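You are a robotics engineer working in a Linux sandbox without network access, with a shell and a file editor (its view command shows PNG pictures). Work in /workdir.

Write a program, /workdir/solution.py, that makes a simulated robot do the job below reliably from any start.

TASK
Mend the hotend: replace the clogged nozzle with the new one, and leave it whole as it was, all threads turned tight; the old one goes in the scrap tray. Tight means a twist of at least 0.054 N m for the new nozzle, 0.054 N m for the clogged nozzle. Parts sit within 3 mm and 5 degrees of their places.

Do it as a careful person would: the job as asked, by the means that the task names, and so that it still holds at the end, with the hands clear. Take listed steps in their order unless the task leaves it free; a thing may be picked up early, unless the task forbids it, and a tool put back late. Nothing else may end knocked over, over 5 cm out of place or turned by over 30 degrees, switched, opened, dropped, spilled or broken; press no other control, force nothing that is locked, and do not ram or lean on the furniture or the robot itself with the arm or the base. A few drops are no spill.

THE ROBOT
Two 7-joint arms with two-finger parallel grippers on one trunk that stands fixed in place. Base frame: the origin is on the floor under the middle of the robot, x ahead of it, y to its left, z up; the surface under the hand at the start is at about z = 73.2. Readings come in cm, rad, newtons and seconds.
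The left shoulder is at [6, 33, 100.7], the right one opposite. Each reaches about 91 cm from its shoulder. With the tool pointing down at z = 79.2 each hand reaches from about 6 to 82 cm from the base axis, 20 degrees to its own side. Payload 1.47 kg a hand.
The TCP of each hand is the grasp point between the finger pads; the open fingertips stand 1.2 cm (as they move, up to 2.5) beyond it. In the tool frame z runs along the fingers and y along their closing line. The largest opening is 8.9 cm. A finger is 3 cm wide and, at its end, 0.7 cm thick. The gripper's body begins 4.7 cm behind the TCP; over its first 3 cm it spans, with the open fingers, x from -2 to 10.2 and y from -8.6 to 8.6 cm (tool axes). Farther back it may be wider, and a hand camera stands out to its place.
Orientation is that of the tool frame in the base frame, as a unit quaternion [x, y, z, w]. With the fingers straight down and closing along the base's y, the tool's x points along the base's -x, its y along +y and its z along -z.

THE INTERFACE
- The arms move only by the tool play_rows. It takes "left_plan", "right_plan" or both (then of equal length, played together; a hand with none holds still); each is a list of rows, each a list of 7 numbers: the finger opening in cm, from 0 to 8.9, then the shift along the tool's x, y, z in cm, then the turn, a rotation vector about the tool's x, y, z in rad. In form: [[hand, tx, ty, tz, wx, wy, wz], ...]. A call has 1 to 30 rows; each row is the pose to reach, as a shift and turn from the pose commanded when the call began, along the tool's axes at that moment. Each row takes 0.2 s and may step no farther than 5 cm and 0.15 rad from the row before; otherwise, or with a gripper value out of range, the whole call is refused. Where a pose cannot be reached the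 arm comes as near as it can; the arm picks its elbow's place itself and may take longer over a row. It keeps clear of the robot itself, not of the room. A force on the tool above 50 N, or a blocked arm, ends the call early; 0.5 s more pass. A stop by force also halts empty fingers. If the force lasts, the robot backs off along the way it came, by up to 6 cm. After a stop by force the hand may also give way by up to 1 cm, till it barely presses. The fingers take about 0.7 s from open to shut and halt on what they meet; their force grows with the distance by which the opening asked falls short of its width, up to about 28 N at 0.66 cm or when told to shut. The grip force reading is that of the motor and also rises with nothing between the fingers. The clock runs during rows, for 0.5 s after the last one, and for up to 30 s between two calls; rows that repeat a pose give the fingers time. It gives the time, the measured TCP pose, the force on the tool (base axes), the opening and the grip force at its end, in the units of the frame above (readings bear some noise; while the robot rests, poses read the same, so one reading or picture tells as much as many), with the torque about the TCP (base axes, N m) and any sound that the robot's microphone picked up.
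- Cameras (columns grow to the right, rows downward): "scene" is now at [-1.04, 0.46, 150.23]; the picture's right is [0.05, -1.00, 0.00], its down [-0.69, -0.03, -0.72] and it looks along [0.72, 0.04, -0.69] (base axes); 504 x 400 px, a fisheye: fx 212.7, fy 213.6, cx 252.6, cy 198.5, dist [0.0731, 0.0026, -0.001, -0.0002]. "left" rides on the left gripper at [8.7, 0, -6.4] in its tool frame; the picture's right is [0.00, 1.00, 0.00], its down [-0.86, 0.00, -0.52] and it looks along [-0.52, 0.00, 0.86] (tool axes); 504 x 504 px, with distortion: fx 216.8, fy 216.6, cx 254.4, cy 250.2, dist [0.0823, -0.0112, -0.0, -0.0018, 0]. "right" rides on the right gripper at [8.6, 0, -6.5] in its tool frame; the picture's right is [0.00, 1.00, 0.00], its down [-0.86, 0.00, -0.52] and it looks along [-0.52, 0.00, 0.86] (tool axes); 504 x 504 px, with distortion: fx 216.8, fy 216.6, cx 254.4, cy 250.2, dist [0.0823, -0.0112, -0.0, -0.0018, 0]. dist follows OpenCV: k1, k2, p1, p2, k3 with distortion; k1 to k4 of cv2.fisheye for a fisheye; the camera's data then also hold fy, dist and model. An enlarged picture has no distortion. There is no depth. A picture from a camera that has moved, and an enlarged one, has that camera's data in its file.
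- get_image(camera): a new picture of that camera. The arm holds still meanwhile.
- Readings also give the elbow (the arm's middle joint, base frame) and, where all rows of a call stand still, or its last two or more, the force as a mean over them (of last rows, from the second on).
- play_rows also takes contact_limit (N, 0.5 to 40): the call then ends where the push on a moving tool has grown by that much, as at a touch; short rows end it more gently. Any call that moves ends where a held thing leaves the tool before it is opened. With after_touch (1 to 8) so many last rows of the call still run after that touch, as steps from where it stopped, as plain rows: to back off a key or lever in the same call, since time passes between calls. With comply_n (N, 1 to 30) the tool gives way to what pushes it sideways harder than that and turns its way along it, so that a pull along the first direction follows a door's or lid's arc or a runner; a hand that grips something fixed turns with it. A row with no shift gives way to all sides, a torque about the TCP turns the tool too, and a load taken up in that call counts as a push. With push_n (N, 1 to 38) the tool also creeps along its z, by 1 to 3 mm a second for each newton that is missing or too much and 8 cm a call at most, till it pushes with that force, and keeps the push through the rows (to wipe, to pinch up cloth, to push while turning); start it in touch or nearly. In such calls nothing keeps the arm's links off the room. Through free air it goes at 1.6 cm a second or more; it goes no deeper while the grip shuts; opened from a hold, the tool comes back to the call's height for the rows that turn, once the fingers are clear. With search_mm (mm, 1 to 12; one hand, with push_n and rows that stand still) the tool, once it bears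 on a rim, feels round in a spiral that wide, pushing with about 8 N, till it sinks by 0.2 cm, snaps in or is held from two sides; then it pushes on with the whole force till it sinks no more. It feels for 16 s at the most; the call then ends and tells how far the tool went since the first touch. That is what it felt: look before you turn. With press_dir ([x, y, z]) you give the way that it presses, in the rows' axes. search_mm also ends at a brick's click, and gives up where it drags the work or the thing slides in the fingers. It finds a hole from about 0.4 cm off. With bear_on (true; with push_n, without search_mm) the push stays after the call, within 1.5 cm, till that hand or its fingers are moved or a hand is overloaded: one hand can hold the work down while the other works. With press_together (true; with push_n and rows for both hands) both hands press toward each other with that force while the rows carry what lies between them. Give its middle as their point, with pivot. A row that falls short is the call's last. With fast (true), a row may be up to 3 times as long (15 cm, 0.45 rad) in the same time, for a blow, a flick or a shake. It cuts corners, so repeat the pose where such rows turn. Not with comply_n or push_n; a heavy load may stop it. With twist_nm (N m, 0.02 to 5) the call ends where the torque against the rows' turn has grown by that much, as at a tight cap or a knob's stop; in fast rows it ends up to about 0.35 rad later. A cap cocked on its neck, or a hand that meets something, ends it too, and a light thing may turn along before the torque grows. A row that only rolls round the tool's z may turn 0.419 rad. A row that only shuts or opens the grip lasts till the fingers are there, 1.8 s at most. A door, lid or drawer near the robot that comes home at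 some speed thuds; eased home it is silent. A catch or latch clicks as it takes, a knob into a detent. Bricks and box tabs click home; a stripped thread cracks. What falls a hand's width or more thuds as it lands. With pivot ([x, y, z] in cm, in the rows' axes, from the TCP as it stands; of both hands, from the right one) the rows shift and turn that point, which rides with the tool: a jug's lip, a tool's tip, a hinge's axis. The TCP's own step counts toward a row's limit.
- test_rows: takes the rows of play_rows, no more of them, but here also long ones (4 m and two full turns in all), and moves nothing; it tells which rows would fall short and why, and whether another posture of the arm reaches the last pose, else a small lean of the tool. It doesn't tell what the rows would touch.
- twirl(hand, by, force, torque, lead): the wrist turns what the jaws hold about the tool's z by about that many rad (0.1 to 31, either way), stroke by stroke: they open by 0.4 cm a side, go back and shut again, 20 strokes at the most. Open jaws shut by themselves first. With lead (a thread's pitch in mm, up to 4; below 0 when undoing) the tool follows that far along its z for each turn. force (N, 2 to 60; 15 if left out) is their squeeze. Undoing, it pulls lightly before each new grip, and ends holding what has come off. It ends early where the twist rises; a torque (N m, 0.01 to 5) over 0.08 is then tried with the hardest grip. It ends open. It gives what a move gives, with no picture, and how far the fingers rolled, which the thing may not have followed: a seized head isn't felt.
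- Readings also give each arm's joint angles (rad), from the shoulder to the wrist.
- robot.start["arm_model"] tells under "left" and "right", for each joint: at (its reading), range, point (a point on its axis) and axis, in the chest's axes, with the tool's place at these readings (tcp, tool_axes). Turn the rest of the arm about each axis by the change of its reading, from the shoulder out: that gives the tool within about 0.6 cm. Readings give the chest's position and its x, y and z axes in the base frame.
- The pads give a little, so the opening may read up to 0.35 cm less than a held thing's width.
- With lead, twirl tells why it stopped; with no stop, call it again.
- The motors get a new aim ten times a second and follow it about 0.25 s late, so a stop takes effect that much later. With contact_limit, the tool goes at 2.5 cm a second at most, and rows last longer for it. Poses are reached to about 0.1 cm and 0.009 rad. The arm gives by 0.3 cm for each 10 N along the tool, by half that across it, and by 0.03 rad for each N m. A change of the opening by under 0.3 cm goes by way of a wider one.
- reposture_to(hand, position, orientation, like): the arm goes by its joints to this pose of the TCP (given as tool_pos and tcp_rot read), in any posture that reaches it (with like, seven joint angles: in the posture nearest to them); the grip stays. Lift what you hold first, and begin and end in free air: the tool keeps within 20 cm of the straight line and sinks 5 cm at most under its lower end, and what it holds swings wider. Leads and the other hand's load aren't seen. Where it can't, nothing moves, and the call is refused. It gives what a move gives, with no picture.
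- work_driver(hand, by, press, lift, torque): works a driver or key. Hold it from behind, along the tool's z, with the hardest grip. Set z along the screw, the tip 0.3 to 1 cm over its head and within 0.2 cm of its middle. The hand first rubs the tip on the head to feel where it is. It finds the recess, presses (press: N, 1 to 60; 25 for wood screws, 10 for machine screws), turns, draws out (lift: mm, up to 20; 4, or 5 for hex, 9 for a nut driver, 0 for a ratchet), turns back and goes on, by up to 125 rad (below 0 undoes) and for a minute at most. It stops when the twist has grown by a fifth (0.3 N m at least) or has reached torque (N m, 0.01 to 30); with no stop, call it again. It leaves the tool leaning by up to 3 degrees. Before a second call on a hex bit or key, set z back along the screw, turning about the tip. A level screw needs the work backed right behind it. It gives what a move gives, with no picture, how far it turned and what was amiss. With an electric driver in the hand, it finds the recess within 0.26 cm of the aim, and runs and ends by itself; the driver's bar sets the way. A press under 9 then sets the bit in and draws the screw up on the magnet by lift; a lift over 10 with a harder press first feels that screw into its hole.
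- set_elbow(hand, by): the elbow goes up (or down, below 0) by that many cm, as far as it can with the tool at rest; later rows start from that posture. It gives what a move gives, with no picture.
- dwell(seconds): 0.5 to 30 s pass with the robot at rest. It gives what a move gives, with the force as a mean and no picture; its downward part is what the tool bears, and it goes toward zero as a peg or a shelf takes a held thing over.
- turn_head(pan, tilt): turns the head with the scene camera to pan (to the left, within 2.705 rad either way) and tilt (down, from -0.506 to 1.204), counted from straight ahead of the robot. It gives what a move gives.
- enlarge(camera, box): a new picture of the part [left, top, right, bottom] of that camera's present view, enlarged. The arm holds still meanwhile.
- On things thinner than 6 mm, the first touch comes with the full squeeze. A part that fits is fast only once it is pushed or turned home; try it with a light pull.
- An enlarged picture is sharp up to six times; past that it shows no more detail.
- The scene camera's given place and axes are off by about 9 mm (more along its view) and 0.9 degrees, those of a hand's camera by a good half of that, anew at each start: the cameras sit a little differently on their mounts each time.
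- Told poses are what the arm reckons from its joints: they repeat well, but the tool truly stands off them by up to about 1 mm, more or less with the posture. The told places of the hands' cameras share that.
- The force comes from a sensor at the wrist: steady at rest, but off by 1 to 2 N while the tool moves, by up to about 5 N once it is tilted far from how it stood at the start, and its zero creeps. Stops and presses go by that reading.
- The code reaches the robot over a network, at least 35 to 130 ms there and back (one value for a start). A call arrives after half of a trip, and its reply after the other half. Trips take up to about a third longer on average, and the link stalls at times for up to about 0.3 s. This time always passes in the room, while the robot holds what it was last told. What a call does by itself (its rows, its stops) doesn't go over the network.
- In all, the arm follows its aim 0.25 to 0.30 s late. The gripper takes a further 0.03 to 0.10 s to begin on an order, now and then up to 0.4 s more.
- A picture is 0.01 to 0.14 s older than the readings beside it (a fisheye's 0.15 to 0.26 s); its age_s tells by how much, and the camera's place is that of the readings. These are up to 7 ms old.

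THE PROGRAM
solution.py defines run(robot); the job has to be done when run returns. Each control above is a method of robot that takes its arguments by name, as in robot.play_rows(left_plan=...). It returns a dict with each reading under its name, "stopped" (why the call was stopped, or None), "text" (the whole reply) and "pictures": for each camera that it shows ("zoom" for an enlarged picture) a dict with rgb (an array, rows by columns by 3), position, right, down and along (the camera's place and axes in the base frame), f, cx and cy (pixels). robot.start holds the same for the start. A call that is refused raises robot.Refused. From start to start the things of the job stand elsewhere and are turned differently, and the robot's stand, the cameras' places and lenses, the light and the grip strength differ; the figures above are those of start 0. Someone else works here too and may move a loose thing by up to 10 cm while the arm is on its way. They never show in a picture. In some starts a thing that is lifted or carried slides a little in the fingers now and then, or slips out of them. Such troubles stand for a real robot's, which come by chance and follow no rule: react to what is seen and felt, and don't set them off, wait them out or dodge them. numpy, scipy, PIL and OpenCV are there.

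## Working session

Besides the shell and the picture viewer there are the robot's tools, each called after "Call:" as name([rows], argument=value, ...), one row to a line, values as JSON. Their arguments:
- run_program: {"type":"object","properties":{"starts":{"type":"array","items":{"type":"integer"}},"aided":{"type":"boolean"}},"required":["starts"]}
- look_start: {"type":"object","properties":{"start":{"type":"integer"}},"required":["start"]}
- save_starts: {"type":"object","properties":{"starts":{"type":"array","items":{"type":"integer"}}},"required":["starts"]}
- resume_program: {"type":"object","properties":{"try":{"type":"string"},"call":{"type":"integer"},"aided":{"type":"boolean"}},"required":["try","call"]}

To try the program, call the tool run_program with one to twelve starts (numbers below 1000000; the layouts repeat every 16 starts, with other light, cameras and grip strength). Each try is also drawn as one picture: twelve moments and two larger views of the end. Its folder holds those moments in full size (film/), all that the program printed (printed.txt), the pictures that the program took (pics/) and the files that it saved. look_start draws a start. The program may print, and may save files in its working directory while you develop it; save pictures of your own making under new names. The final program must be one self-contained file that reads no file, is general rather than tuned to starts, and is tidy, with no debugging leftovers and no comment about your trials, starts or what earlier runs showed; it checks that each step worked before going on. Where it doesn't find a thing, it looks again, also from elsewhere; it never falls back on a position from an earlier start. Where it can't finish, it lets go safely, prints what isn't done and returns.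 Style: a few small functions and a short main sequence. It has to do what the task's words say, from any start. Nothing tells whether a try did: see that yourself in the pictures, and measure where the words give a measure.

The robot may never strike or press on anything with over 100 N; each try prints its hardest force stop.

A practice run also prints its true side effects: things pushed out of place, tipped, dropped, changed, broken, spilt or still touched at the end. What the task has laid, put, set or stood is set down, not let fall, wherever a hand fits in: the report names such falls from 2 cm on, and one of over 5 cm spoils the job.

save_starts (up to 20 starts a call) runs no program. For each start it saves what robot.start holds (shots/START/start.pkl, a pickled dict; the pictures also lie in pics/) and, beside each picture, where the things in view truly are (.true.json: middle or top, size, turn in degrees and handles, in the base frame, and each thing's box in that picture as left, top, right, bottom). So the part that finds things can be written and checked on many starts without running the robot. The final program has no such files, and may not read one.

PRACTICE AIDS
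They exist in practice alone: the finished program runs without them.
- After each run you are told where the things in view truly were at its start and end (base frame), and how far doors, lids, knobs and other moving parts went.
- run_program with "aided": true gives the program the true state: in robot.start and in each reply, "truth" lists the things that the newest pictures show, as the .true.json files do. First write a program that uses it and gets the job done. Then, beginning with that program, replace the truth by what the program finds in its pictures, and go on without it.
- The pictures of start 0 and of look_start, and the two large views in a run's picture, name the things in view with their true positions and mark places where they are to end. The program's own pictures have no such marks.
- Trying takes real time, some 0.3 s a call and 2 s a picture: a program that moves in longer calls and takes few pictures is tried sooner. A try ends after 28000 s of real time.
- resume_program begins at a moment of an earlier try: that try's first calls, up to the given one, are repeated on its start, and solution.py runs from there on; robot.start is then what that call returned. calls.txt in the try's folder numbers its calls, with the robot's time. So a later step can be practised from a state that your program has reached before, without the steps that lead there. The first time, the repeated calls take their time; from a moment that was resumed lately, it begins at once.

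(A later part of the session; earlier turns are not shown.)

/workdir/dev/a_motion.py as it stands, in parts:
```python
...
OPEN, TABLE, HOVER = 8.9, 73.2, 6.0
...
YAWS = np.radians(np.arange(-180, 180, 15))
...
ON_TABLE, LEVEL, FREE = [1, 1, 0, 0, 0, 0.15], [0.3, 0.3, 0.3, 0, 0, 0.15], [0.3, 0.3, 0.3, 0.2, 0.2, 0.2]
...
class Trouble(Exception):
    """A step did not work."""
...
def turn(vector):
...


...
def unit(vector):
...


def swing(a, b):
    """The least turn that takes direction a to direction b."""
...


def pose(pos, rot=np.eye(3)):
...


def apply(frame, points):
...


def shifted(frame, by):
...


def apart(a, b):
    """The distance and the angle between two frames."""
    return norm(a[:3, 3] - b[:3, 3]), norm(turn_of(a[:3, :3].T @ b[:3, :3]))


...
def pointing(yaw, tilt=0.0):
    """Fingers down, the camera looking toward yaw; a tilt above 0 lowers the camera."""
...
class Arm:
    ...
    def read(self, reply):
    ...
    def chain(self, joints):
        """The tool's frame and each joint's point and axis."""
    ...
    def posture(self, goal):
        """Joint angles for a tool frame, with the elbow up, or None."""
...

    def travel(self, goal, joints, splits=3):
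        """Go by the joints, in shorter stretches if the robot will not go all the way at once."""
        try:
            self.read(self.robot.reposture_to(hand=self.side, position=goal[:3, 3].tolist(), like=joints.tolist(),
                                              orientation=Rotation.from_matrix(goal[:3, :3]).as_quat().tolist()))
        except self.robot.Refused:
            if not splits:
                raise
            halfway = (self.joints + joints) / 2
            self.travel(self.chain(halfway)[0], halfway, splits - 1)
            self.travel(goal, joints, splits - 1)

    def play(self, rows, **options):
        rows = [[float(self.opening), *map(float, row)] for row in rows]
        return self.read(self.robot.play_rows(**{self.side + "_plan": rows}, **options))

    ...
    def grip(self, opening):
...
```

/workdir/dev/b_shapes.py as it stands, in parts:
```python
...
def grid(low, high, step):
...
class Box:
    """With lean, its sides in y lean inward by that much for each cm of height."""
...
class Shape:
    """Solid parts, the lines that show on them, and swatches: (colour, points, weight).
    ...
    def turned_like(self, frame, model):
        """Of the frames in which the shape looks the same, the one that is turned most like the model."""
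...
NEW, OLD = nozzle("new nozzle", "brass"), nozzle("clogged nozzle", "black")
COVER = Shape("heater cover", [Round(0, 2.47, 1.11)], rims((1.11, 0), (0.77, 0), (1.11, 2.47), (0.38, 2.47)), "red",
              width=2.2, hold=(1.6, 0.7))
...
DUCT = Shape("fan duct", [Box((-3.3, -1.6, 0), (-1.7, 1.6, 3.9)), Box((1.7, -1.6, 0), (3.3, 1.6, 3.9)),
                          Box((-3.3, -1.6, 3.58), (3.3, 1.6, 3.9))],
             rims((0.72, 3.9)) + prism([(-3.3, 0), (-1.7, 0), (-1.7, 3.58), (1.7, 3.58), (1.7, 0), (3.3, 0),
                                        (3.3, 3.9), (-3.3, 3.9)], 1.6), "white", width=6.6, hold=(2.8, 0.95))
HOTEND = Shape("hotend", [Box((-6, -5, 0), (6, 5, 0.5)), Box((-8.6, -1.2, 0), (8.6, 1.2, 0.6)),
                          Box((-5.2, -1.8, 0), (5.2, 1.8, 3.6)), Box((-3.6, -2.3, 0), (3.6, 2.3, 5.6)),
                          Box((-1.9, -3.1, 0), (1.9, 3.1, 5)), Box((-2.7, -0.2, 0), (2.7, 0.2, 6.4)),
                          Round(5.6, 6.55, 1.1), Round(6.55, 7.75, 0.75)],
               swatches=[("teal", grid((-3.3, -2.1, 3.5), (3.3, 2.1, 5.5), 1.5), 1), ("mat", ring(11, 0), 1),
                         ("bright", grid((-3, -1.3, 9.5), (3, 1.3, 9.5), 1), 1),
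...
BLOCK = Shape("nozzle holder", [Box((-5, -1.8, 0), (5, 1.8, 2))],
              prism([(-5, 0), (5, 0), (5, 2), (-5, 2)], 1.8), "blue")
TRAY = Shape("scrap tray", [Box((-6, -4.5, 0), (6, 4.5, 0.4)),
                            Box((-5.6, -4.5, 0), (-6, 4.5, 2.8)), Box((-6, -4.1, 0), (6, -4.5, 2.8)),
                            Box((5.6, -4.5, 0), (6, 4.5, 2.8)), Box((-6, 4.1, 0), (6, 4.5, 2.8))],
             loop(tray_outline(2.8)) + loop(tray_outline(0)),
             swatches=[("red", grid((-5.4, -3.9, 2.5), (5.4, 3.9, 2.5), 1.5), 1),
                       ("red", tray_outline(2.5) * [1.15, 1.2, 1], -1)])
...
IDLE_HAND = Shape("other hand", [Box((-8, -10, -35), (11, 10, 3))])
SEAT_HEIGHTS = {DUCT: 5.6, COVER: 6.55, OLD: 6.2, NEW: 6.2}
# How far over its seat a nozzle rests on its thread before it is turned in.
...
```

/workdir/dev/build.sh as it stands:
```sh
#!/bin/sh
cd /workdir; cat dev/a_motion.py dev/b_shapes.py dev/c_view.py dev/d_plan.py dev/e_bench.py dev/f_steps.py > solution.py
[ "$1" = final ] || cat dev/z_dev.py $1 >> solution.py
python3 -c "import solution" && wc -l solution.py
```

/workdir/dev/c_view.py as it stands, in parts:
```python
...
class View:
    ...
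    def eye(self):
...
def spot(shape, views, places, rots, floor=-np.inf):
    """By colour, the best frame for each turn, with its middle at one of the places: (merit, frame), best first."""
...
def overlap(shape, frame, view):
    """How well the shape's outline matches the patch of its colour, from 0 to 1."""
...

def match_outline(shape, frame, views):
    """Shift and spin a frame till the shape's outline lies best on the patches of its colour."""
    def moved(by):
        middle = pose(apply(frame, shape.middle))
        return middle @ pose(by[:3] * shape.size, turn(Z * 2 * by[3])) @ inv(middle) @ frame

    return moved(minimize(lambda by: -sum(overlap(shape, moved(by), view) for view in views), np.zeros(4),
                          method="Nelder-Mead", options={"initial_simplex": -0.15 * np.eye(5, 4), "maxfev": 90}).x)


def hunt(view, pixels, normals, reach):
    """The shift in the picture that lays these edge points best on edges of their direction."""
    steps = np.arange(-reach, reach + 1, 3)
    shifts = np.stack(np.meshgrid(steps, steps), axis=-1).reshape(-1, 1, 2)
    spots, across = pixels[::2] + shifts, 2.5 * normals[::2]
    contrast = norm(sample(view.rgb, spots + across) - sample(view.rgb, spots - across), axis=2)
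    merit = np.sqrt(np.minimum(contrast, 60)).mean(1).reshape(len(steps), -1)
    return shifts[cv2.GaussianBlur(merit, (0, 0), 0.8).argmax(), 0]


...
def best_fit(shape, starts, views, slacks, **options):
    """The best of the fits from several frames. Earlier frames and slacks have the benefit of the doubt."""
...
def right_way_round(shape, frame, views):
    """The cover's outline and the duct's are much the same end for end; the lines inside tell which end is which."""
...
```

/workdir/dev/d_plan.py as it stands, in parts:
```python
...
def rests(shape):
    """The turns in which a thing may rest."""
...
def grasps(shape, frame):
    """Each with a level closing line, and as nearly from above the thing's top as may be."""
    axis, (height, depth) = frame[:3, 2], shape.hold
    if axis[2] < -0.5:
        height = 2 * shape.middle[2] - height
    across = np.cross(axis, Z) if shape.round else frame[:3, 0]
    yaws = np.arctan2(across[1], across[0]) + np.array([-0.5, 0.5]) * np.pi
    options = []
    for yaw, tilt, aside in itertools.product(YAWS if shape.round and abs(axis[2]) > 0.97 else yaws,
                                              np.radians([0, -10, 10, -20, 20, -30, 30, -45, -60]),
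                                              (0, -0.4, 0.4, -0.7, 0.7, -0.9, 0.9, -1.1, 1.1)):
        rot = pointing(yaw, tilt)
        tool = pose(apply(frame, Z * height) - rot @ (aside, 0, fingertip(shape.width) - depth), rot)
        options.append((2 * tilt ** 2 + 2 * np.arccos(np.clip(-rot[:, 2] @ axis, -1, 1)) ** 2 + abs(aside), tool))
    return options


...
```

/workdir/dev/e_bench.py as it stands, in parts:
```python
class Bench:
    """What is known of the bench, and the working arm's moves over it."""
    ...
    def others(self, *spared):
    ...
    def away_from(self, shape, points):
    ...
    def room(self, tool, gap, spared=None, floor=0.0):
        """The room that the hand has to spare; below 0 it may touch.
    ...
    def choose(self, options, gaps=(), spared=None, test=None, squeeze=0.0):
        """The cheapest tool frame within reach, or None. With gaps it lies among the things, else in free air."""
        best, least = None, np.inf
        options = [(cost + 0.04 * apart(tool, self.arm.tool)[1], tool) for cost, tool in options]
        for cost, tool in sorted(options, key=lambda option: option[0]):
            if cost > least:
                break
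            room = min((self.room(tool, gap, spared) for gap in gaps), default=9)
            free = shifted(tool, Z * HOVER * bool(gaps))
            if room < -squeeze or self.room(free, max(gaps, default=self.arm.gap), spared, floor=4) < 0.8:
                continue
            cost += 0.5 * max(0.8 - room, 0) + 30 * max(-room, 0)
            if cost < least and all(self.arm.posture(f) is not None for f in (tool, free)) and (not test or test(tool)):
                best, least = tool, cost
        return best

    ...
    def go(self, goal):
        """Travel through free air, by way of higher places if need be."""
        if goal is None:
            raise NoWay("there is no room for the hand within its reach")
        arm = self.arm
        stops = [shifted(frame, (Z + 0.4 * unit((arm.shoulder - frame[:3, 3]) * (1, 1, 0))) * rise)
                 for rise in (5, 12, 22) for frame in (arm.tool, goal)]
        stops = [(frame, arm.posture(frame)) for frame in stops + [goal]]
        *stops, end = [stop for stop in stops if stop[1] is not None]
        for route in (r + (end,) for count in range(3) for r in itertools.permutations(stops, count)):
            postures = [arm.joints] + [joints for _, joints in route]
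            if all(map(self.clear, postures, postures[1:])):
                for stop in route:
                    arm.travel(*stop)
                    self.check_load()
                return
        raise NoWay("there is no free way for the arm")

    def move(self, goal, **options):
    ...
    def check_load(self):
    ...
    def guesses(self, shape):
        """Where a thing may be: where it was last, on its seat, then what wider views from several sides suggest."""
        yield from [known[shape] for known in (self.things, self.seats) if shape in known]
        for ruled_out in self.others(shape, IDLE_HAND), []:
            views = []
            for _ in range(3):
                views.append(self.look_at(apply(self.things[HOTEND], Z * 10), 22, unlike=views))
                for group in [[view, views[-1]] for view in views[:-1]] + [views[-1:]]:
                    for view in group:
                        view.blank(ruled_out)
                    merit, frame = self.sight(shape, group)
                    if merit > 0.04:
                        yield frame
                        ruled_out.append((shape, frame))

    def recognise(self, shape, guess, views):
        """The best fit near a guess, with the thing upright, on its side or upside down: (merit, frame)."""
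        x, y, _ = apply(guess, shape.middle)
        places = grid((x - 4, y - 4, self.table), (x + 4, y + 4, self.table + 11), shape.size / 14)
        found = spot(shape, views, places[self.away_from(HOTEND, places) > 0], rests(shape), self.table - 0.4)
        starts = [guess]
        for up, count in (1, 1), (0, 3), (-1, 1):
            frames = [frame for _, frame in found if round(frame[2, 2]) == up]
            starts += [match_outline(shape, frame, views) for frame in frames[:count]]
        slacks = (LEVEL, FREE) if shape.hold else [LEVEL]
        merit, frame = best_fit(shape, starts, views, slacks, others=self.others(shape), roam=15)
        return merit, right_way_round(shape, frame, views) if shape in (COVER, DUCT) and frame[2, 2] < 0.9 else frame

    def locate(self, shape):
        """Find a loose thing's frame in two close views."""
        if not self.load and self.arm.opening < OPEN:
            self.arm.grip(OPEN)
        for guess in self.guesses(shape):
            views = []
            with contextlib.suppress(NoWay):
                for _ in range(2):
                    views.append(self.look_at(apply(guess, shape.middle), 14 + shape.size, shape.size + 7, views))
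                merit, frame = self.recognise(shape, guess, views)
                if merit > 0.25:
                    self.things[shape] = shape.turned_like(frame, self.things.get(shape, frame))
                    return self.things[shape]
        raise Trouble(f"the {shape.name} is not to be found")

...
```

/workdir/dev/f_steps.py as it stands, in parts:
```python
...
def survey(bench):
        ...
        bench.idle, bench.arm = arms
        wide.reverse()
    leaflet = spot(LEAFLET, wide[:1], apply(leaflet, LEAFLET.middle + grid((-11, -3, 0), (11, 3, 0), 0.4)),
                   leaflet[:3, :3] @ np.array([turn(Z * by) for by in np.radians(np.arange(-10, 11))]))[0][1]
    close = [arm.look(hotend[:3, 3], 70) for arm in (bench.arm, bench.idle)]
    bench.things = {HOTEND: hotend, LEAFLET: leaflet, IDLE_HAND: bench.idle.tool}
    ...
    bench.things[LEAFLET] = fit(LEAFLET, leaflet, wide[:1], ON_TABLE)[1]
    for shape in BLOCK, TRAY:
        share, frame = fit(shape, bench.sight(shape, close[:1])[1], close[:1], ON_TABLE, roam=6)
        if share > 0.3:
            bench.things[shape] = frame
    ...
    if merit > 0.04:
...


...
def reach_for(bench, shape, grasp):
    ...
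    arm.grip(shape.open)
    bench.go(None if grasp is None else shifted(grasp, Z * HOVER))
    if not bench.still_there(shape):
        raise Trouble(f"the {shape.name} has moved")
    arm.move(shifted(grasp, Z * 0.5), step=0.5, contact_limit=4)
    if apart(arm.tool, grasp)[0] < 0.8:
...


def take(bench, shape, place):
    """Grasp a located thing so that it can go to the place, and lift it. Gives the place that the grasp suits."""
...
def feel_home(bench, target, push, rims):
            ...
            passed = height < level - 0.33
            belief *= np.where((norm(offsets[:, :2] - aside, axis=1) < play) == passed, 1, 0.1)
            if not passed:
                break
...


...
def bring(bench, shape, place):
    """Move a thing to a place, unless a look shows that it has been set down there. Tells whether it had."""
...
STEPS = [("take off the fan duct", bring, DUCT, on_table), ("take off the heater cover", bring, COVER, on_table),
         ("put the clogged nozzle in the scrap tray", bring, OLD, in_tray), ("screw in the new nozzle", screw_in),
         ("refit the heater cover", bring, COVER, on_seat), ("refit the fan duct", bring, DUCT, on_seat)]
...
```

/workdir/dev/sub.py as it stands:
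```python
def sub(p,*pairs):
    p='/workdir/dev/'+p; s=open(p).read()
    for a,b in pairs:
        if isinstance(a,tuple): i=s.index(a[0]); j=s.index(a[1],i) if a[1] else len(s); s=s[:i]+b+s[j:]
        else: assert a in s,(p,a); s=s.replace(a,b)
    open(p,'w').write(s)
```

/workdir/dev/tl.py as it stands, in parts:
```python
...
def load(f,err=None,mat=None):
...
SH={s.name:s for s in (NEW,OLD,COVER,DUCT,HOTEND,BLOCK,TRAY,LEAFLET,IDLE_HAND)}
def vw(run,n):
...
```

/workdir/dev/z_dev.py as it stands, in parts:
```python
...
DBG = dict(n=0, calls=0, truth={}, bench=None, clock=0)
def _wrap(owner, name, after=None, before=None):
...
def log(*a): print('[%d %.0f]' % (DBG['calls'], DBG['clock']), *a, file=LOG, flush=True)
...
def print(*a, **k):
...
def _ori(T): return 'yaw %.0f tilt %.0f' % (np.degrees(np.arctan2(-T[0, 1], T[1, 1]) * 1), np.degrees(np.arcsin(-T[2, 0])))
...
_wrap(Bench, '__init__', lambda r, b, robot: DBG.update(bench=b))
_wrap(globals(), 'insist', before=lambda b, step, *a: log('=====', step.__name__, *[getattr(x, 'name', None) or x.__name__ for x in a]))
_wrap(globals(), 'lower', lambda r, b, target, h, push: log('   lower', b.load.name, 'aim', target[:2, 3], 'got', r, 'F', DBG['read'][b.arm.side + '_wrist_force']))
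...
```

View /tmp/a.png

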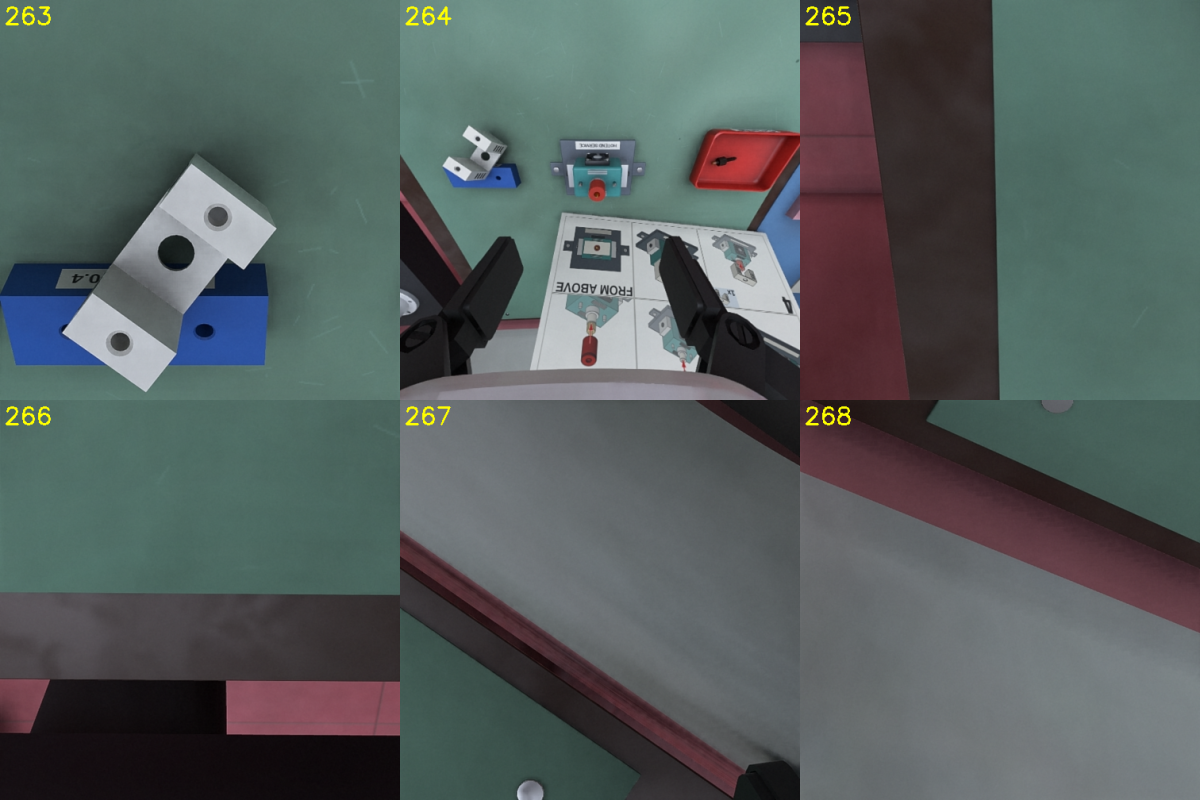

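```bash
cd /workdir && python3 - <<'E'
exec(open('dev/sub.py').read())
sub('a_motion.py',
(('    def travel(self','    def play(self'),'''    def travel(self, goal, joints, splits=3):
        """Go by the joints, in shorter stretches if the robot will not go all the way at once. Tells of a stop."""
        try:
            reply = self.robot.reposture_to(hand=self.side, position=goal[:3, 3].tolist(), like=joints.tolist(),
                                            orientation=Rotation.from_matrix(goal[:3, :3]).as_quat().tolist())
        except self.robot.Refused:
            if not splits:
                raise
            halfway = (self.joints + joints) / 2
            return self.travel(self.chain(halfway)[0], halfway, splits - 1) or self.travel(goal, joints, splits - 1)
        return bool(self.read(reply)["stopped"])

'''),
('''def apart(a, b):''','''def above(tool, by):
    """The tool's frame drawn back as steeply as it can be without a shift along the closing line."""
    return shifted(tool, by * unit(Z - tool[2, 1] * tool[:3, 1]))


def apart(a, b):'''))
sub('b_shapes.py',
('''SEAT_HEIGHTS = ''','''BACK = Shape("space behind the leaflet", [Box((-50, 10, -20), (50, 80, 100))])
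SEAT_HEIGHTS = '''))
sub('c_view.py',
(('def match_outline','def hunt'),'''def match_outline(shape, frame, views, axes=(Z,)):
    """Shift a frame and turn it about the axes till the shape's outline lies best on the patches of its colour."""
    def moved(by):
        return middle @ pose(by[:3] * shape.size, turn(2 * by[3:] @ axes)) @ inv(middle) @ frame

    middle, simplex = pose(apply(frame, shape.middle)), -0.15 * np.eye(4 + len(axes), 3 + len(axes))
    return moved(minimize(lambda by: -sum(overlap(shape, moved(by), view) for view in views), simplex[-1],
                          method="Nelder-Mead", options={"initial_simplex": simplex, "maxfev": 90 * len(axes)}).x)


'''))
sub('d_plan.py',
('''"""Each with a level closing line, and as nearly from above the thing's top as may be."""''','''"""Each with the closing line across the thing, and as nearly from above its top as may be."""'''),
('''        rot = pointing(yaw, tilt)
        tool = pose(apply(frame, Z * height)''','''        rot = pointing(yaw, tilt)
        if abs(across[2]) > 0.1:
            rot = turn(swing(rot[:, 1], across * np.sign(across @ rot[:, 1]))) @ rot
        tool = pose(apply(frame, Z * height)'''))
sub('e_bench.py',
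('free = shifted(tool, Z * HOVER * bool(gaps))','free = above(tool, HOVER * bool(gaps))'),
('''                    arm.travel(*stop)
                    self.check_load()
''','''                    stopped = arm.travel(*stop)
                    self.check_load()
                    if stopped:
                        raise Trouble("the arm was stopped on its way")
'''),
('self.others(shape, IDLE_HAND), []','self.others(shape, IDLE_HAND, BACK), []'),
(('    def recognise','    def locate'),'''    def recognise(self, shape, guess, views):
        """The best fit near a guess, with the thing upright, on its side, upside down or leaning: (merit, frame)."""
        x, y, _ = apply(guess, shape.middle)
        places = grid((x - 4, y - 4, self.table), (x + 4, y + 4, self.table + 11), shape.size / 14)
        found = spot(shape, views, places[self.away_from(HOTEND, places) > 0], rests(shape), self.table - 0.4)
        starts = [guess]
        for up, count in (1, 1), (0, 3), (-1, 1):
            frames = [frame for _, frame in found if round(frame[2, 2]) == up]
            starts += [match_outline(shape, frame, views) for frame in frames[:count]]
        options = {"others": self.others(shape), "roam": 15}
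        merit, frame = best_fit(shape, starts, views, (LEVEL, FREE) if shape.hold else [LEVEL], **options)
        if shape.hold and 0.05 < merit < 0.4:
            starts = [frame] + [match_outline(shape, start, views, (X, Y, Z)) for start in [frame] + starts[1:]]
            merit, frame = best_fit(shape, starts, views, (LEVEL, FREE), **options)
        return merit, right_way_round(shape, frame, views) if shape in (COVER, DUCT) and frame[2, 2] < 0.9 else frame

'''))
sub('f_steps.py',
('''    for shape in BLOCK, TRAY:
''','''    bench.things[BACK] = pose(leaflet[:3, 3], HOTEND.turned_like(bench.things[HOTEND], leaflet)[:3, :3])
    for shape in BLOCK, TRAY:
'''),
('bench.go(None if grasp is None else shifted(grasp, Z * HOVER))','bench.go(None if grasp is None else above(grasp, HOVER))'),
('arm.move(shifted(grasp, Z * 0.5), step=0.5','arm.move(above(grasp, 0.5), step=0.5'),
('''            belief *= np.where((norm(offsets[:, :2] - aside, axis=1) < play) == passed, 1, 0.1)
''','''            belief *= np.where((norm(offsets[:, :2] - aside, axis=1) < play + 0.1 * passed) == passed, 1, 0.1)
'''))
E
cat dev/sv.py | head -20; cat > /tmp/t.py <<'E'
import sys,os,collections
exec(open('dev/sv.py').read())
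run='034_start10'
for f in sorted(glob.glob(f'runs/{run}/f*.pkl')):
    name,starts,ns,F,m=pickle.load(open(f,'rb'))
    if len(ns)!=2 or ns[0]<66: continue
    shape=SH[name]; V=[vw(run,k) for k in ns]; c=np.array([41.6,5.6,76.3])
    middle=apply(starts[0],shape.middle)
    near=norm(middle[:2]-c[:2])<6
    if not near and ns[0]>130: continue
    b=Bench.__new__(Bench); b.things=V[0].things; b.table=V[0].d['table']; t0=time.time(); m2,G=b.recognise(shape,starts[0],V)
    print(ns,near,'old %.2f new %.2f'%(m,m2),apply(G,shape.middle)-c,G[:3,2],'%.0fs'%(time.time()-t0),flush=True)
E
python3 /tmp/t.py
```

```text
exec(open('dev/tl.py').read())
def wides():
    for d in sorted(glob.glob('runs/013_start*'),key=lambda s:int(s.split('start')[1])):
        s=int(d.split('start')[1]); yield s,[load(f'{d}/snap_wide_{k}.pkl') for k in ('left','right')]
    for d in sorted(glob.glob('runs/0[1-9]*_start*')+glob.glob('runs/[1-9]*_start*')):
        if os.path.exists(d+'/v002.pkl') and os.path.exists(d+'/v004.pkl'): yield int(d.split('start')[1]),[vw(d[5:],n) for n in (1,2)]
import os
def true_leaflet(s):
    t=truth0(s)['hotend leaflet'] if 'hotend leaflet' in truth0(s) else None
    t=t or {2:dict(centre=[96.5,-21.2],yaw=-104),3:dict(centre=[96.5,-34.1],yaw=-96)}[s%16]
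    R=turn(Z*np.radians(t['yaw'])); return pose(np.r_[t['centre'][:2],73.2]+R@[0,6.0,0],R)
def bench0(s):
    return Bench(types.SimpleNamespace(start=pickle.load(open(f'shots/{s%16}/start.pkl','rb'))))
[66, 67] False old 0.16 new 0.49 [ 0.042  0.042 -0.028] [ 0.003 -0.387 -0.922] 13s
[68, 69] False old 0.07 new 0.07 [21.435 -4.754 -1.915] [ 0.994  0.008 -0.113] 12s
[71, 72] True old 0.18 new 0.85 [ 0.019  0.015 -0.013] [-0.003 -0.374 -0.927] 13s
[74, 75] False old 0.04 new 0.04 [ 26.141  23.657 -16.159] [0. 0. 1.] 4s
[76, 77] False old 0.02 new 0.02 [-2.906 16.88  -4.965] [0.005 1.    0.   ] 4s
[79, 80] False old 0.03 new 0.03 [ 32.336  19.743 -11.546] [-0.317  0.116  0.941] 4s
[82, 83] True old 0.20 new 0.77 [-0.011  0.021 -0.003] [ 0.004 -0.375 -0.927] 14s
[85, 86] False old 0.17 new 0.18 [ 38.238 -17.338  -1.121] [ 0.  0. -1.] 12s
[89, 90] False old 0.09 new 0.09 [ 20.854 -14.808  -0.406] [-0.082 -0.12  -0.989] 16s
[91, 92] False old 0.14 new 0.14 [15.745 -0.354 -2.057] [0.008 0.992 0.127] 13s
[93, 94] False old 0.04 new 0.04 [12.586 -4.608 -1.793] [-0.069 -0.136  0.988] 5s
[95, 96] False old 0.06 new 0.15 [ 0.205  3.15  -2.748] [0.015 0.685 0.728] 13s
[97, 98] False old 0.05 new 0.08 [15.452 -0.574 -3.232] [ 0.004  1.    -0.   ] 13s
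[100, 101] True old 0.24 new 0.78 [ 0.008 -0.021 -0.009] [-0.014 -0.381 -0.924] 14s
[103, 104] False old 0.02 new 0.02 [ 25.79   19.53  -12.376] [ 0.049  0.991 -0.123] 4s
[105, 106] True old 0.21 new 0.82 [0.009 0.022 0.02 ] [-0.004 -0.376 -0.927] 13s
[108, 109] False old 0.01 new 0.01 [29.846 20.921 -0.111] [ 0.016 -0.997 -0.07 ] 4s
[110, 111] False old 0.03 new 0.03 [  2.921  15.271 -17.337] [0. 0. 1.] 4s
[112, 113] False old 0.10 new 0.11 [-10.93   12.341 -30.702] [0. 0. 1.] 10s
[115, 116] True old 0.25 new 0.82 [-0.009 -0.023 -0.004] [-0.004 -0.379 -0.926] 13s
[119, 120] False old 0.10 new 0.11 [18.714  0.502 -8.395] [-0.006 -0.996 -0.088] 12s
[122, 123] False old 0.03 new 0.03 [22.73  -1.633 -2.439] [0. 0. 1.] 5s
[124, 125] False old 0.18 new 0.21 [ 24.371 -16.475  -3.147] [0.077 0.618 0.782] 13s
[126, 127] False old 0.13 new 0.78 [ 0.05   0.051 -0.002] [-0.002 -0.377 -0.926] 13s
[128, 129] False old 0.09 new 0.09 [19.303 -6.464  0.771] [-0.007 -0.999 -0.044] 12s
[131, 132] True old 0.16 new 0.84 [ 0.021  0.009 -0.003] [-0.    -0.379 -0.926] 14s
[134, 135] True old 0.18 new 0.83 [ 0.021  0.005 -0.039] [-0.011 -0.378 -0.926] 12s
[144, 145] True old 0.21 new 0.79 [ 0.016 -0.02  -0.071] [ 0.005 -0.371 -0.929] 14s
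[163, 164] True old 0.12 new 0.88 [ 0.019 -0.012 -0.016] [-0.007 -0.381 -0.925] 14s
[168, 169] True old 0.21 new 0.68 [ 0.042 -0.049 -0.031] [ 0.    -0.373 -0.928] 12s
[176, 177] True old 0.20 new 0.57 [ 0.004  0.043 -0.009] [ 0.007 -0.364 -0.931] 13s
[195, 196] True old 0.13 new 0.82 [-0.007  0.047  0.017] [ 0.    -0.375 -0.927] 13s
[210, 211] True old 0.13 new 0.87 [ 0.025  0.015 -0.02 ] [-0.    -0.377 -0.926] 14s
[229, 230] True old 0.17 new 0.82 [ 0.021 -0.027 -0.01 ] [-0.01  -0.38  -0.925] 14s
[248, 249] True old 0.17 new 0.83 [ 0.025 -0.059 -0.015] [-0.003 -0.381 -0.924] 14s
[262, 263] True old 0.18 new 0.62 [-0.022  0.018 -0.051] [-0.006 -0.397 -0.918] 13s
```

```bash
cd /workdir && python3 - <<'E'
exec(open('dev/sub.py').read())
sub('f_steps.py',
('''    bench.things[BACK] = pose(leaflet[:3, 3], HOTEND.turned_like(bench.things[HOTEND], leaflet)[:3, :3])
''','''    facing = max((turn(Z * yaw) for yaw in YAWS[::6]), key=lambda rot: rot[:, 1] @ (leaflet - hotend)[:3, 3])
    bench.things[BACK] = pose(leaflet[:3, 3], facing)
'''))
import re,glob,collections,numpy as np
R=collections.defaultdict(list);W=collections.defaultdict(list)
for f in sorted(glob.glob('runs/*/log.txt')):
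    if f<'runs/026': continue
    for l in open(f):
        m=re.search(r'fit (.*?) v \[(\d+), (\d+)\] merit ([\d.]+).*err \[(.*?)\]',l)
        if m:
            e=np.linalg.norm([float(x) for x in m[5].split()][:2])
            (R if e<.5 else W)[m[1]].append((float(m[4]),f[5:-8],m[2],round(float(e),1)))
for k in R: print(k,len(R[k]),'true low',[x[:3] for x in sorted(R[k]) if x[1]!='034_start10'][:4],'\n   false high',sorted(W[k])[::-1][:4])
E
```

```text
fan duct 151 true low [(0.2, '033_start15', '37'), (0.42, '034_start6', '81'), (0.43, '033_start15', '74'), (0.43, '034_start6', '37')] 
   false high [(0.25, '034_start10', '115', 0.5), (0.22, '034_start10', '205', 3.2), (0.21, '034_start10', '168', 0.8), (0.21, '034_start10', '144', 0.6)]
heater cover 133 true low [(0.65, '026_start13', '43'), (0.66, '029_start2', '55'), (0.66, '033_start6', '51'), (0.67, '029_start1', '72')] 
   false high [(0.0, '026_start7', '48', 20.3), (0.0, '026_start7', '46', 7.2)]
scrap tray 50 true low [(0.4, '033_start5', '23'), (0.44, '026_start12', '33'), (0.45, '026_start8', '30'), (0.46, '028_start12', '30')] 
   false high []
clogged nozzle 50 true low [(0.36, '026_start13', '25'), (0.4, '026_start7', '25'), (0.4, '033_start11', '25'), (0.4, '033_start15', '25')] 
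   false high []
new nozzle 76 true low [(0.42, '026_start7', '38'), (0.46, '028_start2', '57'), (0.47, '026_start8', '39'), (0.47, '033_start2', '53')] 
   false high []
```

```bash
cd /workdir && python3 - <<'E'
exec(open('dev/sub.py').read())
sub('e_bench.py',('0.05 < merit < 0.4:','0.05 < merit < 0.35:'),('if merit > 0.25:\n                    self.things','if merit > 0.28:\n                    self.things'))
E
cat > dev/x_toss.py <<'E'
_rng = np.random.default_rng(int(time.time() * 1000) % 2**31); _done = set()
def toss(bench, shape, k):
    if k in _done:
        ok = bring(bench, shape, on_table)
        if ok: log('XXXX recovered', shape.name)
        return ok
    bench.locate(shape); place = take(bench, shape, on_seat)
    goal = bench.choose(place(bench, shape, bench.held), (shape.width, shape.open), squeeze=0.4)
    goal = shifted(goal, Z * HOVER); f = _rng.uniform(0.15, 0.85)
    ja, jb = bench.arm.joints, bench.arm.posture(goal); j = ja + f * (jb - ja); T = bench.arm.chain(j)[0]
    for up in (0, 2, 4, 6, 9):
        if bench.room(shifted(T, Z * up), bench.arm.gap, floor=3) > .5: break
    bench.go(shifted(T, Z * up)); _done.add(k)
    log('XXXX drop', shape.name, bench.arm.tool[:3, 3], _ori(bench.arm.tool))
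    b = bench; b.arm.grip(b.load.open); b.arm.move(shifted(b.arm.tool, Z * 2.5)); b.arm.grip(0)
    t = DBG['truth'].get(shape.name)
    bench.check_load()
toss.__name__ = 'toss'
STEPS[3:3] = [('toss', toss, s, i) for i, s in enumerate((DUCT, COVER, NEW, DUCT, COVER))]
_wrap(globals(), 'insist', before=None)
def insist(b, step, *a, _i=insist.__closure__):
    log('=====', step.__name__, getattr(a[0], 'name', '') if a else '')
    return _insist(b, step, *a)
E
python3 - <<'E'
s=open('/workdir/dev/x_toss.py').read(); s=s[:s.index("_wrap(globals(), 'insist'")]; open('/workdir/dev/x_toss.py','w').write(s)
exec(open('/workdir/dev/sub.py').read())
sub('z_dev.py',("getattr(x, 'name', None) or x.__name__ for x in a","getattr(x, 'name', None) or getattr(x, '__name__', x) for x in a"))
E
dev/build.sh dev/x_toss.py
```

```text
1203 solution.py
```

Call:
run_program(starts=[10,2,4,7,12,14], aided=true)

```text
start 10: the program ran to its end; ended at 945 s after 481 calls; force stops 0; side effects: none; picture: runs/035_start10/film.png
truly, at the start (base frame, cm): new nozzle middle [32.5, 0.6, 73.9], turned 82.0 degrees; heater cover middle [59.0, 2.5, 81.0], turned -180.0 degrees; fan duct middle [59.0, 2.5, 80.8], turned -180.0 degrees; clogged nozzle middle [59.0, 2.5, 81.2], turned 180.0 degrees; scrap top [81.3, 4.1, 73.6], turned 176.0 degrees; hotend leaflet middle [71.3, -18.7, 86.5], turned 173.0 degrees
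truly, at the end (base frame, cm): new nozzle middle [44.2, 6.3, 73.9], turned 3.0 degrees; heater cover middle [52.2, 8.2, 74.3], turned -40.0 degrees; fan duct middle [43.7, 7.8, 74.8], turned 26.0 degrees; clogged nozzle middle [79.7, 2.5, 74.3], turned 115.0 degrees; scrap top [81.3, 4.1, 73.6], turned 177.0 degrees; hotend leaflet middle [71.3, -18.7, 86.5], turned 173.0 degrees; scrap tray middle [81.3, 4.1, 74.6], turned 177.0 degrees
Trying again: the fan duct slipped out of the fingers.
Trying again: the fan duct slipped out of the fingers.
Trying again: the heater cover slipped out of the fingers.
Trying again: the new nozzle slipped out of the fingers.
Trying again: the fan duct slipped out of the fingers.
Trying again: the heater cover slipped out of the fingers.
Trying again: the fingers met something on the way to the new nozzle.
Trying again: the fingers met something on the way to the new nozzle.
Trying again: the fingers met something on the way to the new nozzle.
Trying again: the fingers met something on the way to the new nozzle.
Trying again: the fingers met something on the way to the new nozzle.
Trying again: the fingers met something on the way to the new nozzle.
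Trying again: the fingers met something on the way to the new nozzle.
Trying again: the fingers met something on the way to the new nozzle.
Trying again: the fingers met something on the way to the new nozzle.
Trying again: the new nozzle is not to be found.
Stopped: it would not work. Not done: screw in the new nozzle; refit the heater cover; refit the fan duct.

start 2: the program ran to its end; ended at 3645 s after 1479 calls; force stops 0; side effects: ph duct on the floor; picture: runs/035_start2/film.png
truly, at the start (base frame, cm): new nozzle middle [79.4, -21.3, 74.9], turned -131.0 degrees; heater cover middle [72.5, -16.0, 81.0], turned -90.0 degrees; fan duct middle [72.5, -16.0, 80.8], turned -90.0 degrees; scrap top [63.0, 2.6, 73.6], turned -78.0 degrees; scrap tray middle [63.0, 2.6, 74.6], turned -78.0 degrees
truly, at the end (base frame, cm): new nozzle middle [72.5, -16.0, 81.2], turned -120.0 degrees; heater cover middle [72.5, -16.0, 81.0], turned -89.0 degrees; fan duct middle [32.6, -74.0, 2.0], turned 3.0 degrees; clogged nozzle middle [64.2, 2.0, 75.3], turned -60.0 degrees; scrap top [63.0, 2.6, 73.6], turned -78.0 degrees; hotend leaflet middle [96.5, -21.2, 86.5], turned -104.0 degrees; scrap tray middle [63.0, 2.6, 74.6], turned -78.0 degrees
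Trying again: the fan duct slipped out of the fingers.
Trying again: the heater cover slipped out of the fingers.
Trying again: the new nozzle slipped out of the fingers.
Trying again: the fan duct slipped out of the fingers.
Trying again: the fan duct is not to be found.
Trying again: the fan duct is not to be found.
Trying again: the fan duct is not to be found.
Trying again: the fan duct is not to be found.
Trying again: the fingers missed the heater cover.
Trying again: the heater cover slipped out of the fingers.
Trying again: the fan duct is not to be found.
Trying again: the fan duct is not to be found.
Trying again: there is no room for the hand within its reach.
Trying again: the fan duct is not to be found.
Trying again: the fan duct is not to be found.
Trying again: the fan duct is not to be found.
Trying again: there is no room for the hand within its reach.
Trying again: the fan duct is not to be found.
Trying again: the fan duct is not to be found.
Trying again: the fan duct is not to be found.
Stopped: it would not work. Not done: refit the fan duct.

start 4: the program ran to its end; ended at 979 s after 439 calls; force stops 0; side effects: none; picture: runs/035_start4/film.png
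truly, at the start (base frame, cm): new nozzle middle [38.7, 3.7, 75.3], turned 101.0 degrees; heater cover middle [59.0, 2.5, 81.0], turned -180.0 degrees; fan duct middle [59.0, 2.5, 80.8], turned -180.0 degrees; clogged nozzle middle [59.0, 2.5, 81.2], turned 180.0 degrees; scrap top [74.9, 11.0, 73.6], turned -179.0 degrees; hotend leaflet middle [69.5, -26.6, 86.5], turned -173.0 degrees
truly, at the end (base frame, cm): new nozzle middle [59.0, 2.5, 81.2], turned 56.0 degrees; heater cover middle [59.0, 2.5, 81.0], turned 21.0 degrees; fan duct middle [59.0, 2.5, 80.8], turned 0.0 degrees; clogged nozzle middle [74.0, 10.0, 75.3], turned -90.0 degrees; scrap top [74.9, 11.0, 73.6], turned -179.0 degrees; scrap tray middle [74.9, 11.0, 74.6], turned -179.0 degrees; hotend leaflet middle [69.5, -26.6, 86.5], turned -173.0 degrees
Trying again: the fan duct slipped out of the fingers.
Trying again: the heater cover slipped out of the fingers.
Trying again: the new nozzle slipped out of the fingers.
Trying again: the fan duct slipped out of the fingers.
Trying again: the heater cover slipped out of the fingers.
Trying again: the fingers met something on the way to the new nozzle.
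The hotend is mended.

start 7: the program ran to its end; ended at 2132 s after 930 calls; force stops 0; side effects: ph cover on the floor; picture: runs/035_start7/film.png
truly, at the start (base frame, cm): new nozzle middle [53.2, 14.9, 74.9], turned -121.0 degrees; heater cover middle [59.0, 2.5, 81.0], turned -180.0 degrees; fan duct middle [59.0, 2.5, 80.8], turned -180.0 degrees; clogged nozzle middle [59.0, 2.5, 81.2], turned 180.0 degrees; scrap top [72.3, 10.3, 73.6], turned -147.0 degrees; hotend leaflet middle [63.7, -18.7, 86.5], turned -176.0 degrees
truly, at the end (base frame, cm): new nozzle middle [53.2, 14.9, 74.9], turned -121.0 degrees; fan duct middle [45.5, 9.5, 74.8], turned -88.0 degrees; clogged nozzle middle [72.1, 9.0, 75.3], turned -60.0 degrees; scrap top [72.3, 10.3, 73.6], turned -147.0 degrees; hotend leaflet middle [63.7, -18.7, 86.5], turned -176.0 degrees; scrap tray middle [72.3, 10.3, 74.6], turned -147.0 degrees
Trying again: the fan duct slipped out of the fingers.
Trying again: the heater cover slipped out of the fingers.
Trying again: the heater cover is not to be found.
Trying again: the heater cover is not to be found.
Trying again: the heater cover is not to be found.
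Trying again: the heater cover is not to be found.
Trying again: the heater cover is not to be found.
Trying again: the heater cover is not to be found.
Trying again: the heater cover is not to be found.
Trying again: the heater cover is not to be found.
Trying again: the heater cover is not to be found.
Stopped: it would not work. Not done: toss; toss; toss; toss; screw in the new nozzle; refit the heater cover; refit the fan duct.

start 12: the program ran to its end; ended at 793 s after 396 calls; force stops 0; side effects: none; picture: runs/035_start12/film.png
truly, at the start (base frame, cm): new nozzle middle [70.6, 10.4, 74.9], turned 133.0 degrees; heater cover middle [59.0, 2.5, 81.0], turned -180.0 degrees; fan duct middle [59.0, 2.5, 80.8], turned -180.0 degrees; clogged nozzle middle [59.0, 2.5, 81.2], turned -180.0 degrees; scrap top [71.3, -11.4, 73.6], turned -174.0 degrees; hotend leaflet middle [67.6, -28.5, 86.5], turned -180.0 degrees
truly, at the end (base frame, cm): new nozzle middle [66.4, 5.9, 73.9], turned 151.0 degrees; heater cover middle [58.6, 18.5, 74.3], turned -52.0 degrees; fan duct middle [53.7, 19.7, 75.1], turned 160.0 degrees; clogged nozzle middle [68.0, -10.5, 74.3], turned -90.0 degrees; scrap top [71.3, -11.4, 73.6], turned -174.0 degrees; scrap tray middle [71.3, -11.4, 74.6], turned -174.0 degrees; hotend leaflet middle [67.6, -28.5, 86.5], turned -180.0 degrees
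Trying again: the fan duct has moved.
Trying again: the fan duct slipped out of the fingers.
Trying again: the heater cover slipped out of the fingers.
Trying again: the new nozzle slipped out of the fingers.
Trying again: the fingers met something on the way to the new nozzle.
Trying again: the fingers met something on the way to the new nozzle.
Trying again: the fingers met something on the way to the new nozzle.
Trying again: the fingers met something on the way to the new nozzle.
Trying again: the fingers met something on the way to the new nozzle.
Trying again: the fingers met something on the way to the new nozzle.
Trying again: the fingers met something on the way to the new nozzle.
Trying again: the fingers met something on the way to the new nozzle.
Trying again: the fingers met something on the way to the new nozzle.
Stopped: it would not work. Not done: toss; toss; toss; screw in the new nozzle; refit the heater cover; refit the fan duct.

start 14: the program ran to its end; ended at 1067 s after 528 calls; force stops 0; side effects: none; picture: runs/035_start14/film.png
truly, at the start (base frame, cm): new nozzle middle [47.7, 10.6, 74.9], turned 149.0 degrees; heater cover middle [59.0, 2.5, 81.0], turned -180.0 degrees; fan duct middle [59.0, 2.5, 80.8], turned -180.0 degrees; scrap top [81.2, 2.0, 73.6], turned -148.0 degrees; hotend leaflet middle [56.0, -24.5, 86.5], turned -169.0 degrees
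truly, at the end (base frame, cm): new nozzle middle [45.7, 5.8, 73.9], turned 79.0 degrees; heater cover middle [38.0, 14.7, 74.3], turned 110.0 degrees; fan duct middle [75.8, 10.4, 74.8], turned 22.0 degrees; clogged nozzle middle [79.3, 1.0, 74.3], turned -124.0 degrees; scrap top [81.2, 2.0, 73.6], turned -148.0 degrees; scrap tray middle [81.2, 2.0, 74.6], turned -148.0 degrees; hotend leaflet middle [56.0, -24.5, 86.5], turned -169.0 degrees; terminal plug middle [98.2, 1.7, 75.0], turned -180.0 degrees
Trying again: the fan duct slipped out of the fingers.
Trying again: the fingers missed the heater cover.
Trying again: the heater cover slipped out of the fingers.
Trying again: the new nozzle slipped out of the fingers.
Trying again: the fan duct slipped out of the fingers.
Trying again: the heater cover slipped out of the fingers.
Trying again: the fingers met something on the way to the new nozzle.
Trying again: the fingers met something on the way to the new nozzle.
Trying again: the fingers met something on the way to the new nozzle.
Trying again: the fingers met something on the way to the new nozzle.
Trying again: the fingers met something on the way to the new nozzle.
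Trying again: the fingers met something on the way to the new nozzle.
Trying again: the fingers met something on the way to the new nozzle.
Trying again: the fingers met something on the way to the new nozzle.
Trying again: the fingers met something on the way to the new nozzle.
Trying again: the fingers met something on the way to the new nozzle.
Stopped: it would not work. Not done: screw in the new nozzle; refit the heater cover; refit the fan duct.
```

```bash
cd /workdir; for s in 10 12 14 4; do echo "--- $s"; grep -B4 -m2 "met something on the way to the new" runs/035_start$s/log.txt | sed -E 's/ +/ /g; s/\[ /[/g; s/ \]/]/g; s/stopped in row.*along as t//' | cut -c1-190 | head -10; done; grep "XXXX drop" -A3 runs/035_start{2,7}/log.txt | grep -E "drop|fit" | sed -E 's/ +/ /g; s/\[ /[/g; s/runs.035_//; s/.log.txt//; s/merit.*err/err/' | cut -c1-120
```

```text
--- 10
[318 638] fit new nozzle v [74, 75] merit 0.62 at [47.08 4.95 73.94] axis [0.27 0.96 0.] hd -16 shift [-0.17 0.04 0.03] err [0.06 0.03 0.04] 90 2.2s
[318 638] reach new nozzle [47.88 7.79 76.1] yaw 74 tilt -45 room -0.02
[322 648] fit new nozzle v [76] merit 0.64 at [47.06 4.95 73.94] axis [0.28 0.96 0.] hd -16 shift [-0.01 0. 0.] err [0.05 0.03 0.04] 90 0.1s
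[323 650] play_rows 4 stopped:  z 78.44 F [0.9, -1.0, 0.2] gap 3.15
!! Trying again: the fingers met something on the way to the new nozzle.
[332 661] fit new nozzle v [77, 78] merit 0.65 at [47.1 4.91 73.96] axis [0.27 0.96 0.] hd -16 shift [0.02 -0.03 0.02] err [-0.02 -0. 0.06] 90 2.4s
[332 661] reach new nozzle [47.9 7.76 76.11] yaw 74 tilt -45 room -0.01
[336 672] fit new nozzle v [79] merit 0.54 at [47.1 5. 73.96] axis [0.28 0.96 0.] hd -16 shift [0.01 0.09 0.] err [-0.01 0.08 0.06] 90 0.1s
[337 675] play_rows 4 stopped:  z 77.9 F [1.1, -1.0, 0.3] gap 3.15
!! Trying again: the fingers met something on the way to the new nozzle.
--- 12
[273 584] fit new nozzle v [64, 65] merit 0.78 at [67.22 7.51 74.02] axis [-0.49 -0.87 0.] hd -29 shift [-0.76 -1.29 -1.06] err [-0.03 0.08 0.12] 90 2.0s
[273 584] reach new nozzle [65.79 4.93 76.17] yaw -119 tilt -45 room -0.03
[277 593] fit new nozzle v [66] merit 0.72 at [67.22 7.45 74.02] axis [-0.49 -0.87 0.] hd -29 shift [-0. -0.05 0.] err [-0.03 0.03 0.12] 90 0.1s
[278 596] play_rows 4 stopped: h z 78.76 F [0.8, -0.2, 1.5] gap 3.2
!! Trying again: the fingers met something on the way to the new nozzle.
[287 607] fit new nozzle v [67, 68] merit 0.66 at [67.21 7.52 74.] axis [-0.48 -0.88 0.] hd -29 shift [-0. 0. -0.02] err [-0.03 0.08 0.1] 90 2.1s
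[287 607] reach new nozzle [65.79 4.93 76.16] yaw -119 tilt -45 room -0.04
[291 617] fit new nozzle v [69] merit 0.72 at [67.26 7.44 74.] axis [-0.49 -0.87 0.] hd -29 shift [0.04 -0.07 0.] err [0.01 0.01 0.1] 90 0.1s
[292 620] play_rows 4 stopped: h z 78.79 F [1.5, 0.1, 0.8] gap 3.15
!! Trying again: the fingers met something on the way to the new nozzle.
--- 14
[380 772] ===== screw_in
[386 784] fit new nozzle v [85, 86] merit 0.65 at [47.4 5.46 73.9] axis [-0.98 0.18 0.] hd 79 shift [-0.01 -0.01 -0.02] err [-0.02 -0.02 0.] 90 2.1s
[386 784] reach new nozzle [44.63 5.97 76.2] yaw 169 tilt -45 room 0.18
[390 798] fit new nozzle v [87] merit 0.48 at [47.42 5.51 73.9] axis [-0.98 0.18 0.] hd 80 shift [0.02 0.04 0.] err [-0. 0.02 0.] 90 0.1s
!! Trying again: the fingers met something on the way to the new nozzle.
[401 816] fit new nozzle v [88, 89] merit 0.56 at [47.42 5.46 73.97] axis [-0.98 0.19 0.] hd 79 shift [0.02 0.01 0.06] err [-0. -0.01 0.07] 90 2.1s
[401 816] reach new nozzle [44.65 5.99 76.27] yaw 169 tilt -45 room 0.22
[405 825] fit new nozzle v [90] merit 0.51 at [47.41 5.51 73.97] axis [-0.98 0.18 0.] hd 80 shift [-0.01 0.03 0.] err [-0.01 0.03 0.07] 90 0.1s
!! Trying again: the fingers met something on the way to the new nozzle.
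--- 4
[289 604] fit new nozzle v [64, 65] merit 0.67 at [48.61 1.77 73.96] axis [-0.9 -0.45 0.] hd -64 shift [-0.01 -0. -0.01] err [-0.06 -0.01 0.06] 90 2.1s
[289 604] reach new nozzle [45.96 0.45 76.12] yaw -154 tilt -45 room -0.01
[293 614] fit new nozzle v [66] merit 0.60 at [48.6 1.76 73.96] axis [-0.9 -0.44 0.] hd -64 shift [-0.02 0. 0.] err [-0.08 -0.01 0.06] 90 0.1s
[294 617] play_rows 4 stopped:  z 77.22 F [0.4, 0.8, 0.3] gap 3.17
!! Trying again: the fingers met something on the way to the new nozzle.
start2:[154 344] XXXX drop fan duct [71.2 -20.47 87.41] yaw -173 tilt 0
start2-[165 357] fit fan duct v [37, 38] err [5.21 12.39 -1.5 ] 180 2.4s
start2-[171 368] fit fan duct v [39, 40] err [5.07 18.59 1.78] 180 2.3s
start2:[195 411] XXXX drop heater cover [63.94 -15.65 84.54] yaw -90 tilt 0
start2-[206 424] fit heater cover v [47, 48] err [0.02 -0.06 0.02] 0 2.4s
start2:[221 456] XXXX drop new nozzle [77.71 -19.53 85.39] yaw 135 tilt -10
start2-[232 469] fit new nozzle v [52, 53] err [0.05 -0.1 0.07] 0 2.0s
start2:[272 552] XXXX drop fan duct [60.36 -50.59 83.03] yaw 109 tilt -24
start2-[283 566] fit fan duct v [61, 62] err [19.98 24.96 68.37] 90 1.9s
start2-[289 576] fit fan duct v [63, 64] err [38.56 63.04 70.41] 90 2.3s
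start2:[690 1571] XXXX drop heater cover [68.88 -12.05 86.39] yaw 61 tilt 0
start2-[701 1590] fit heater cover v [193, 194] err [0.03 -0.07 0.02] 0 2.5s
start7:[151 350] XXXX drop fan duct [49.94 8.52 86.2 ] yaw 90 tilt -0
start7-[162 364] fit fan duct v [37, 38] err [-0. -0.06 0.01] 90 2.1s
start7:[177 396] XXXX drop heater cover [60.04 6.73 87.15] yaw -90 tilt -0
start7-[188 409] fit heater cover v [42, 43] err [8.06 -39.55 73.49] 90 2.5s
start7-[194 418] fit heater cover v [44, 45] err [6.67 -43.95 79.39] 90 2.1s
```

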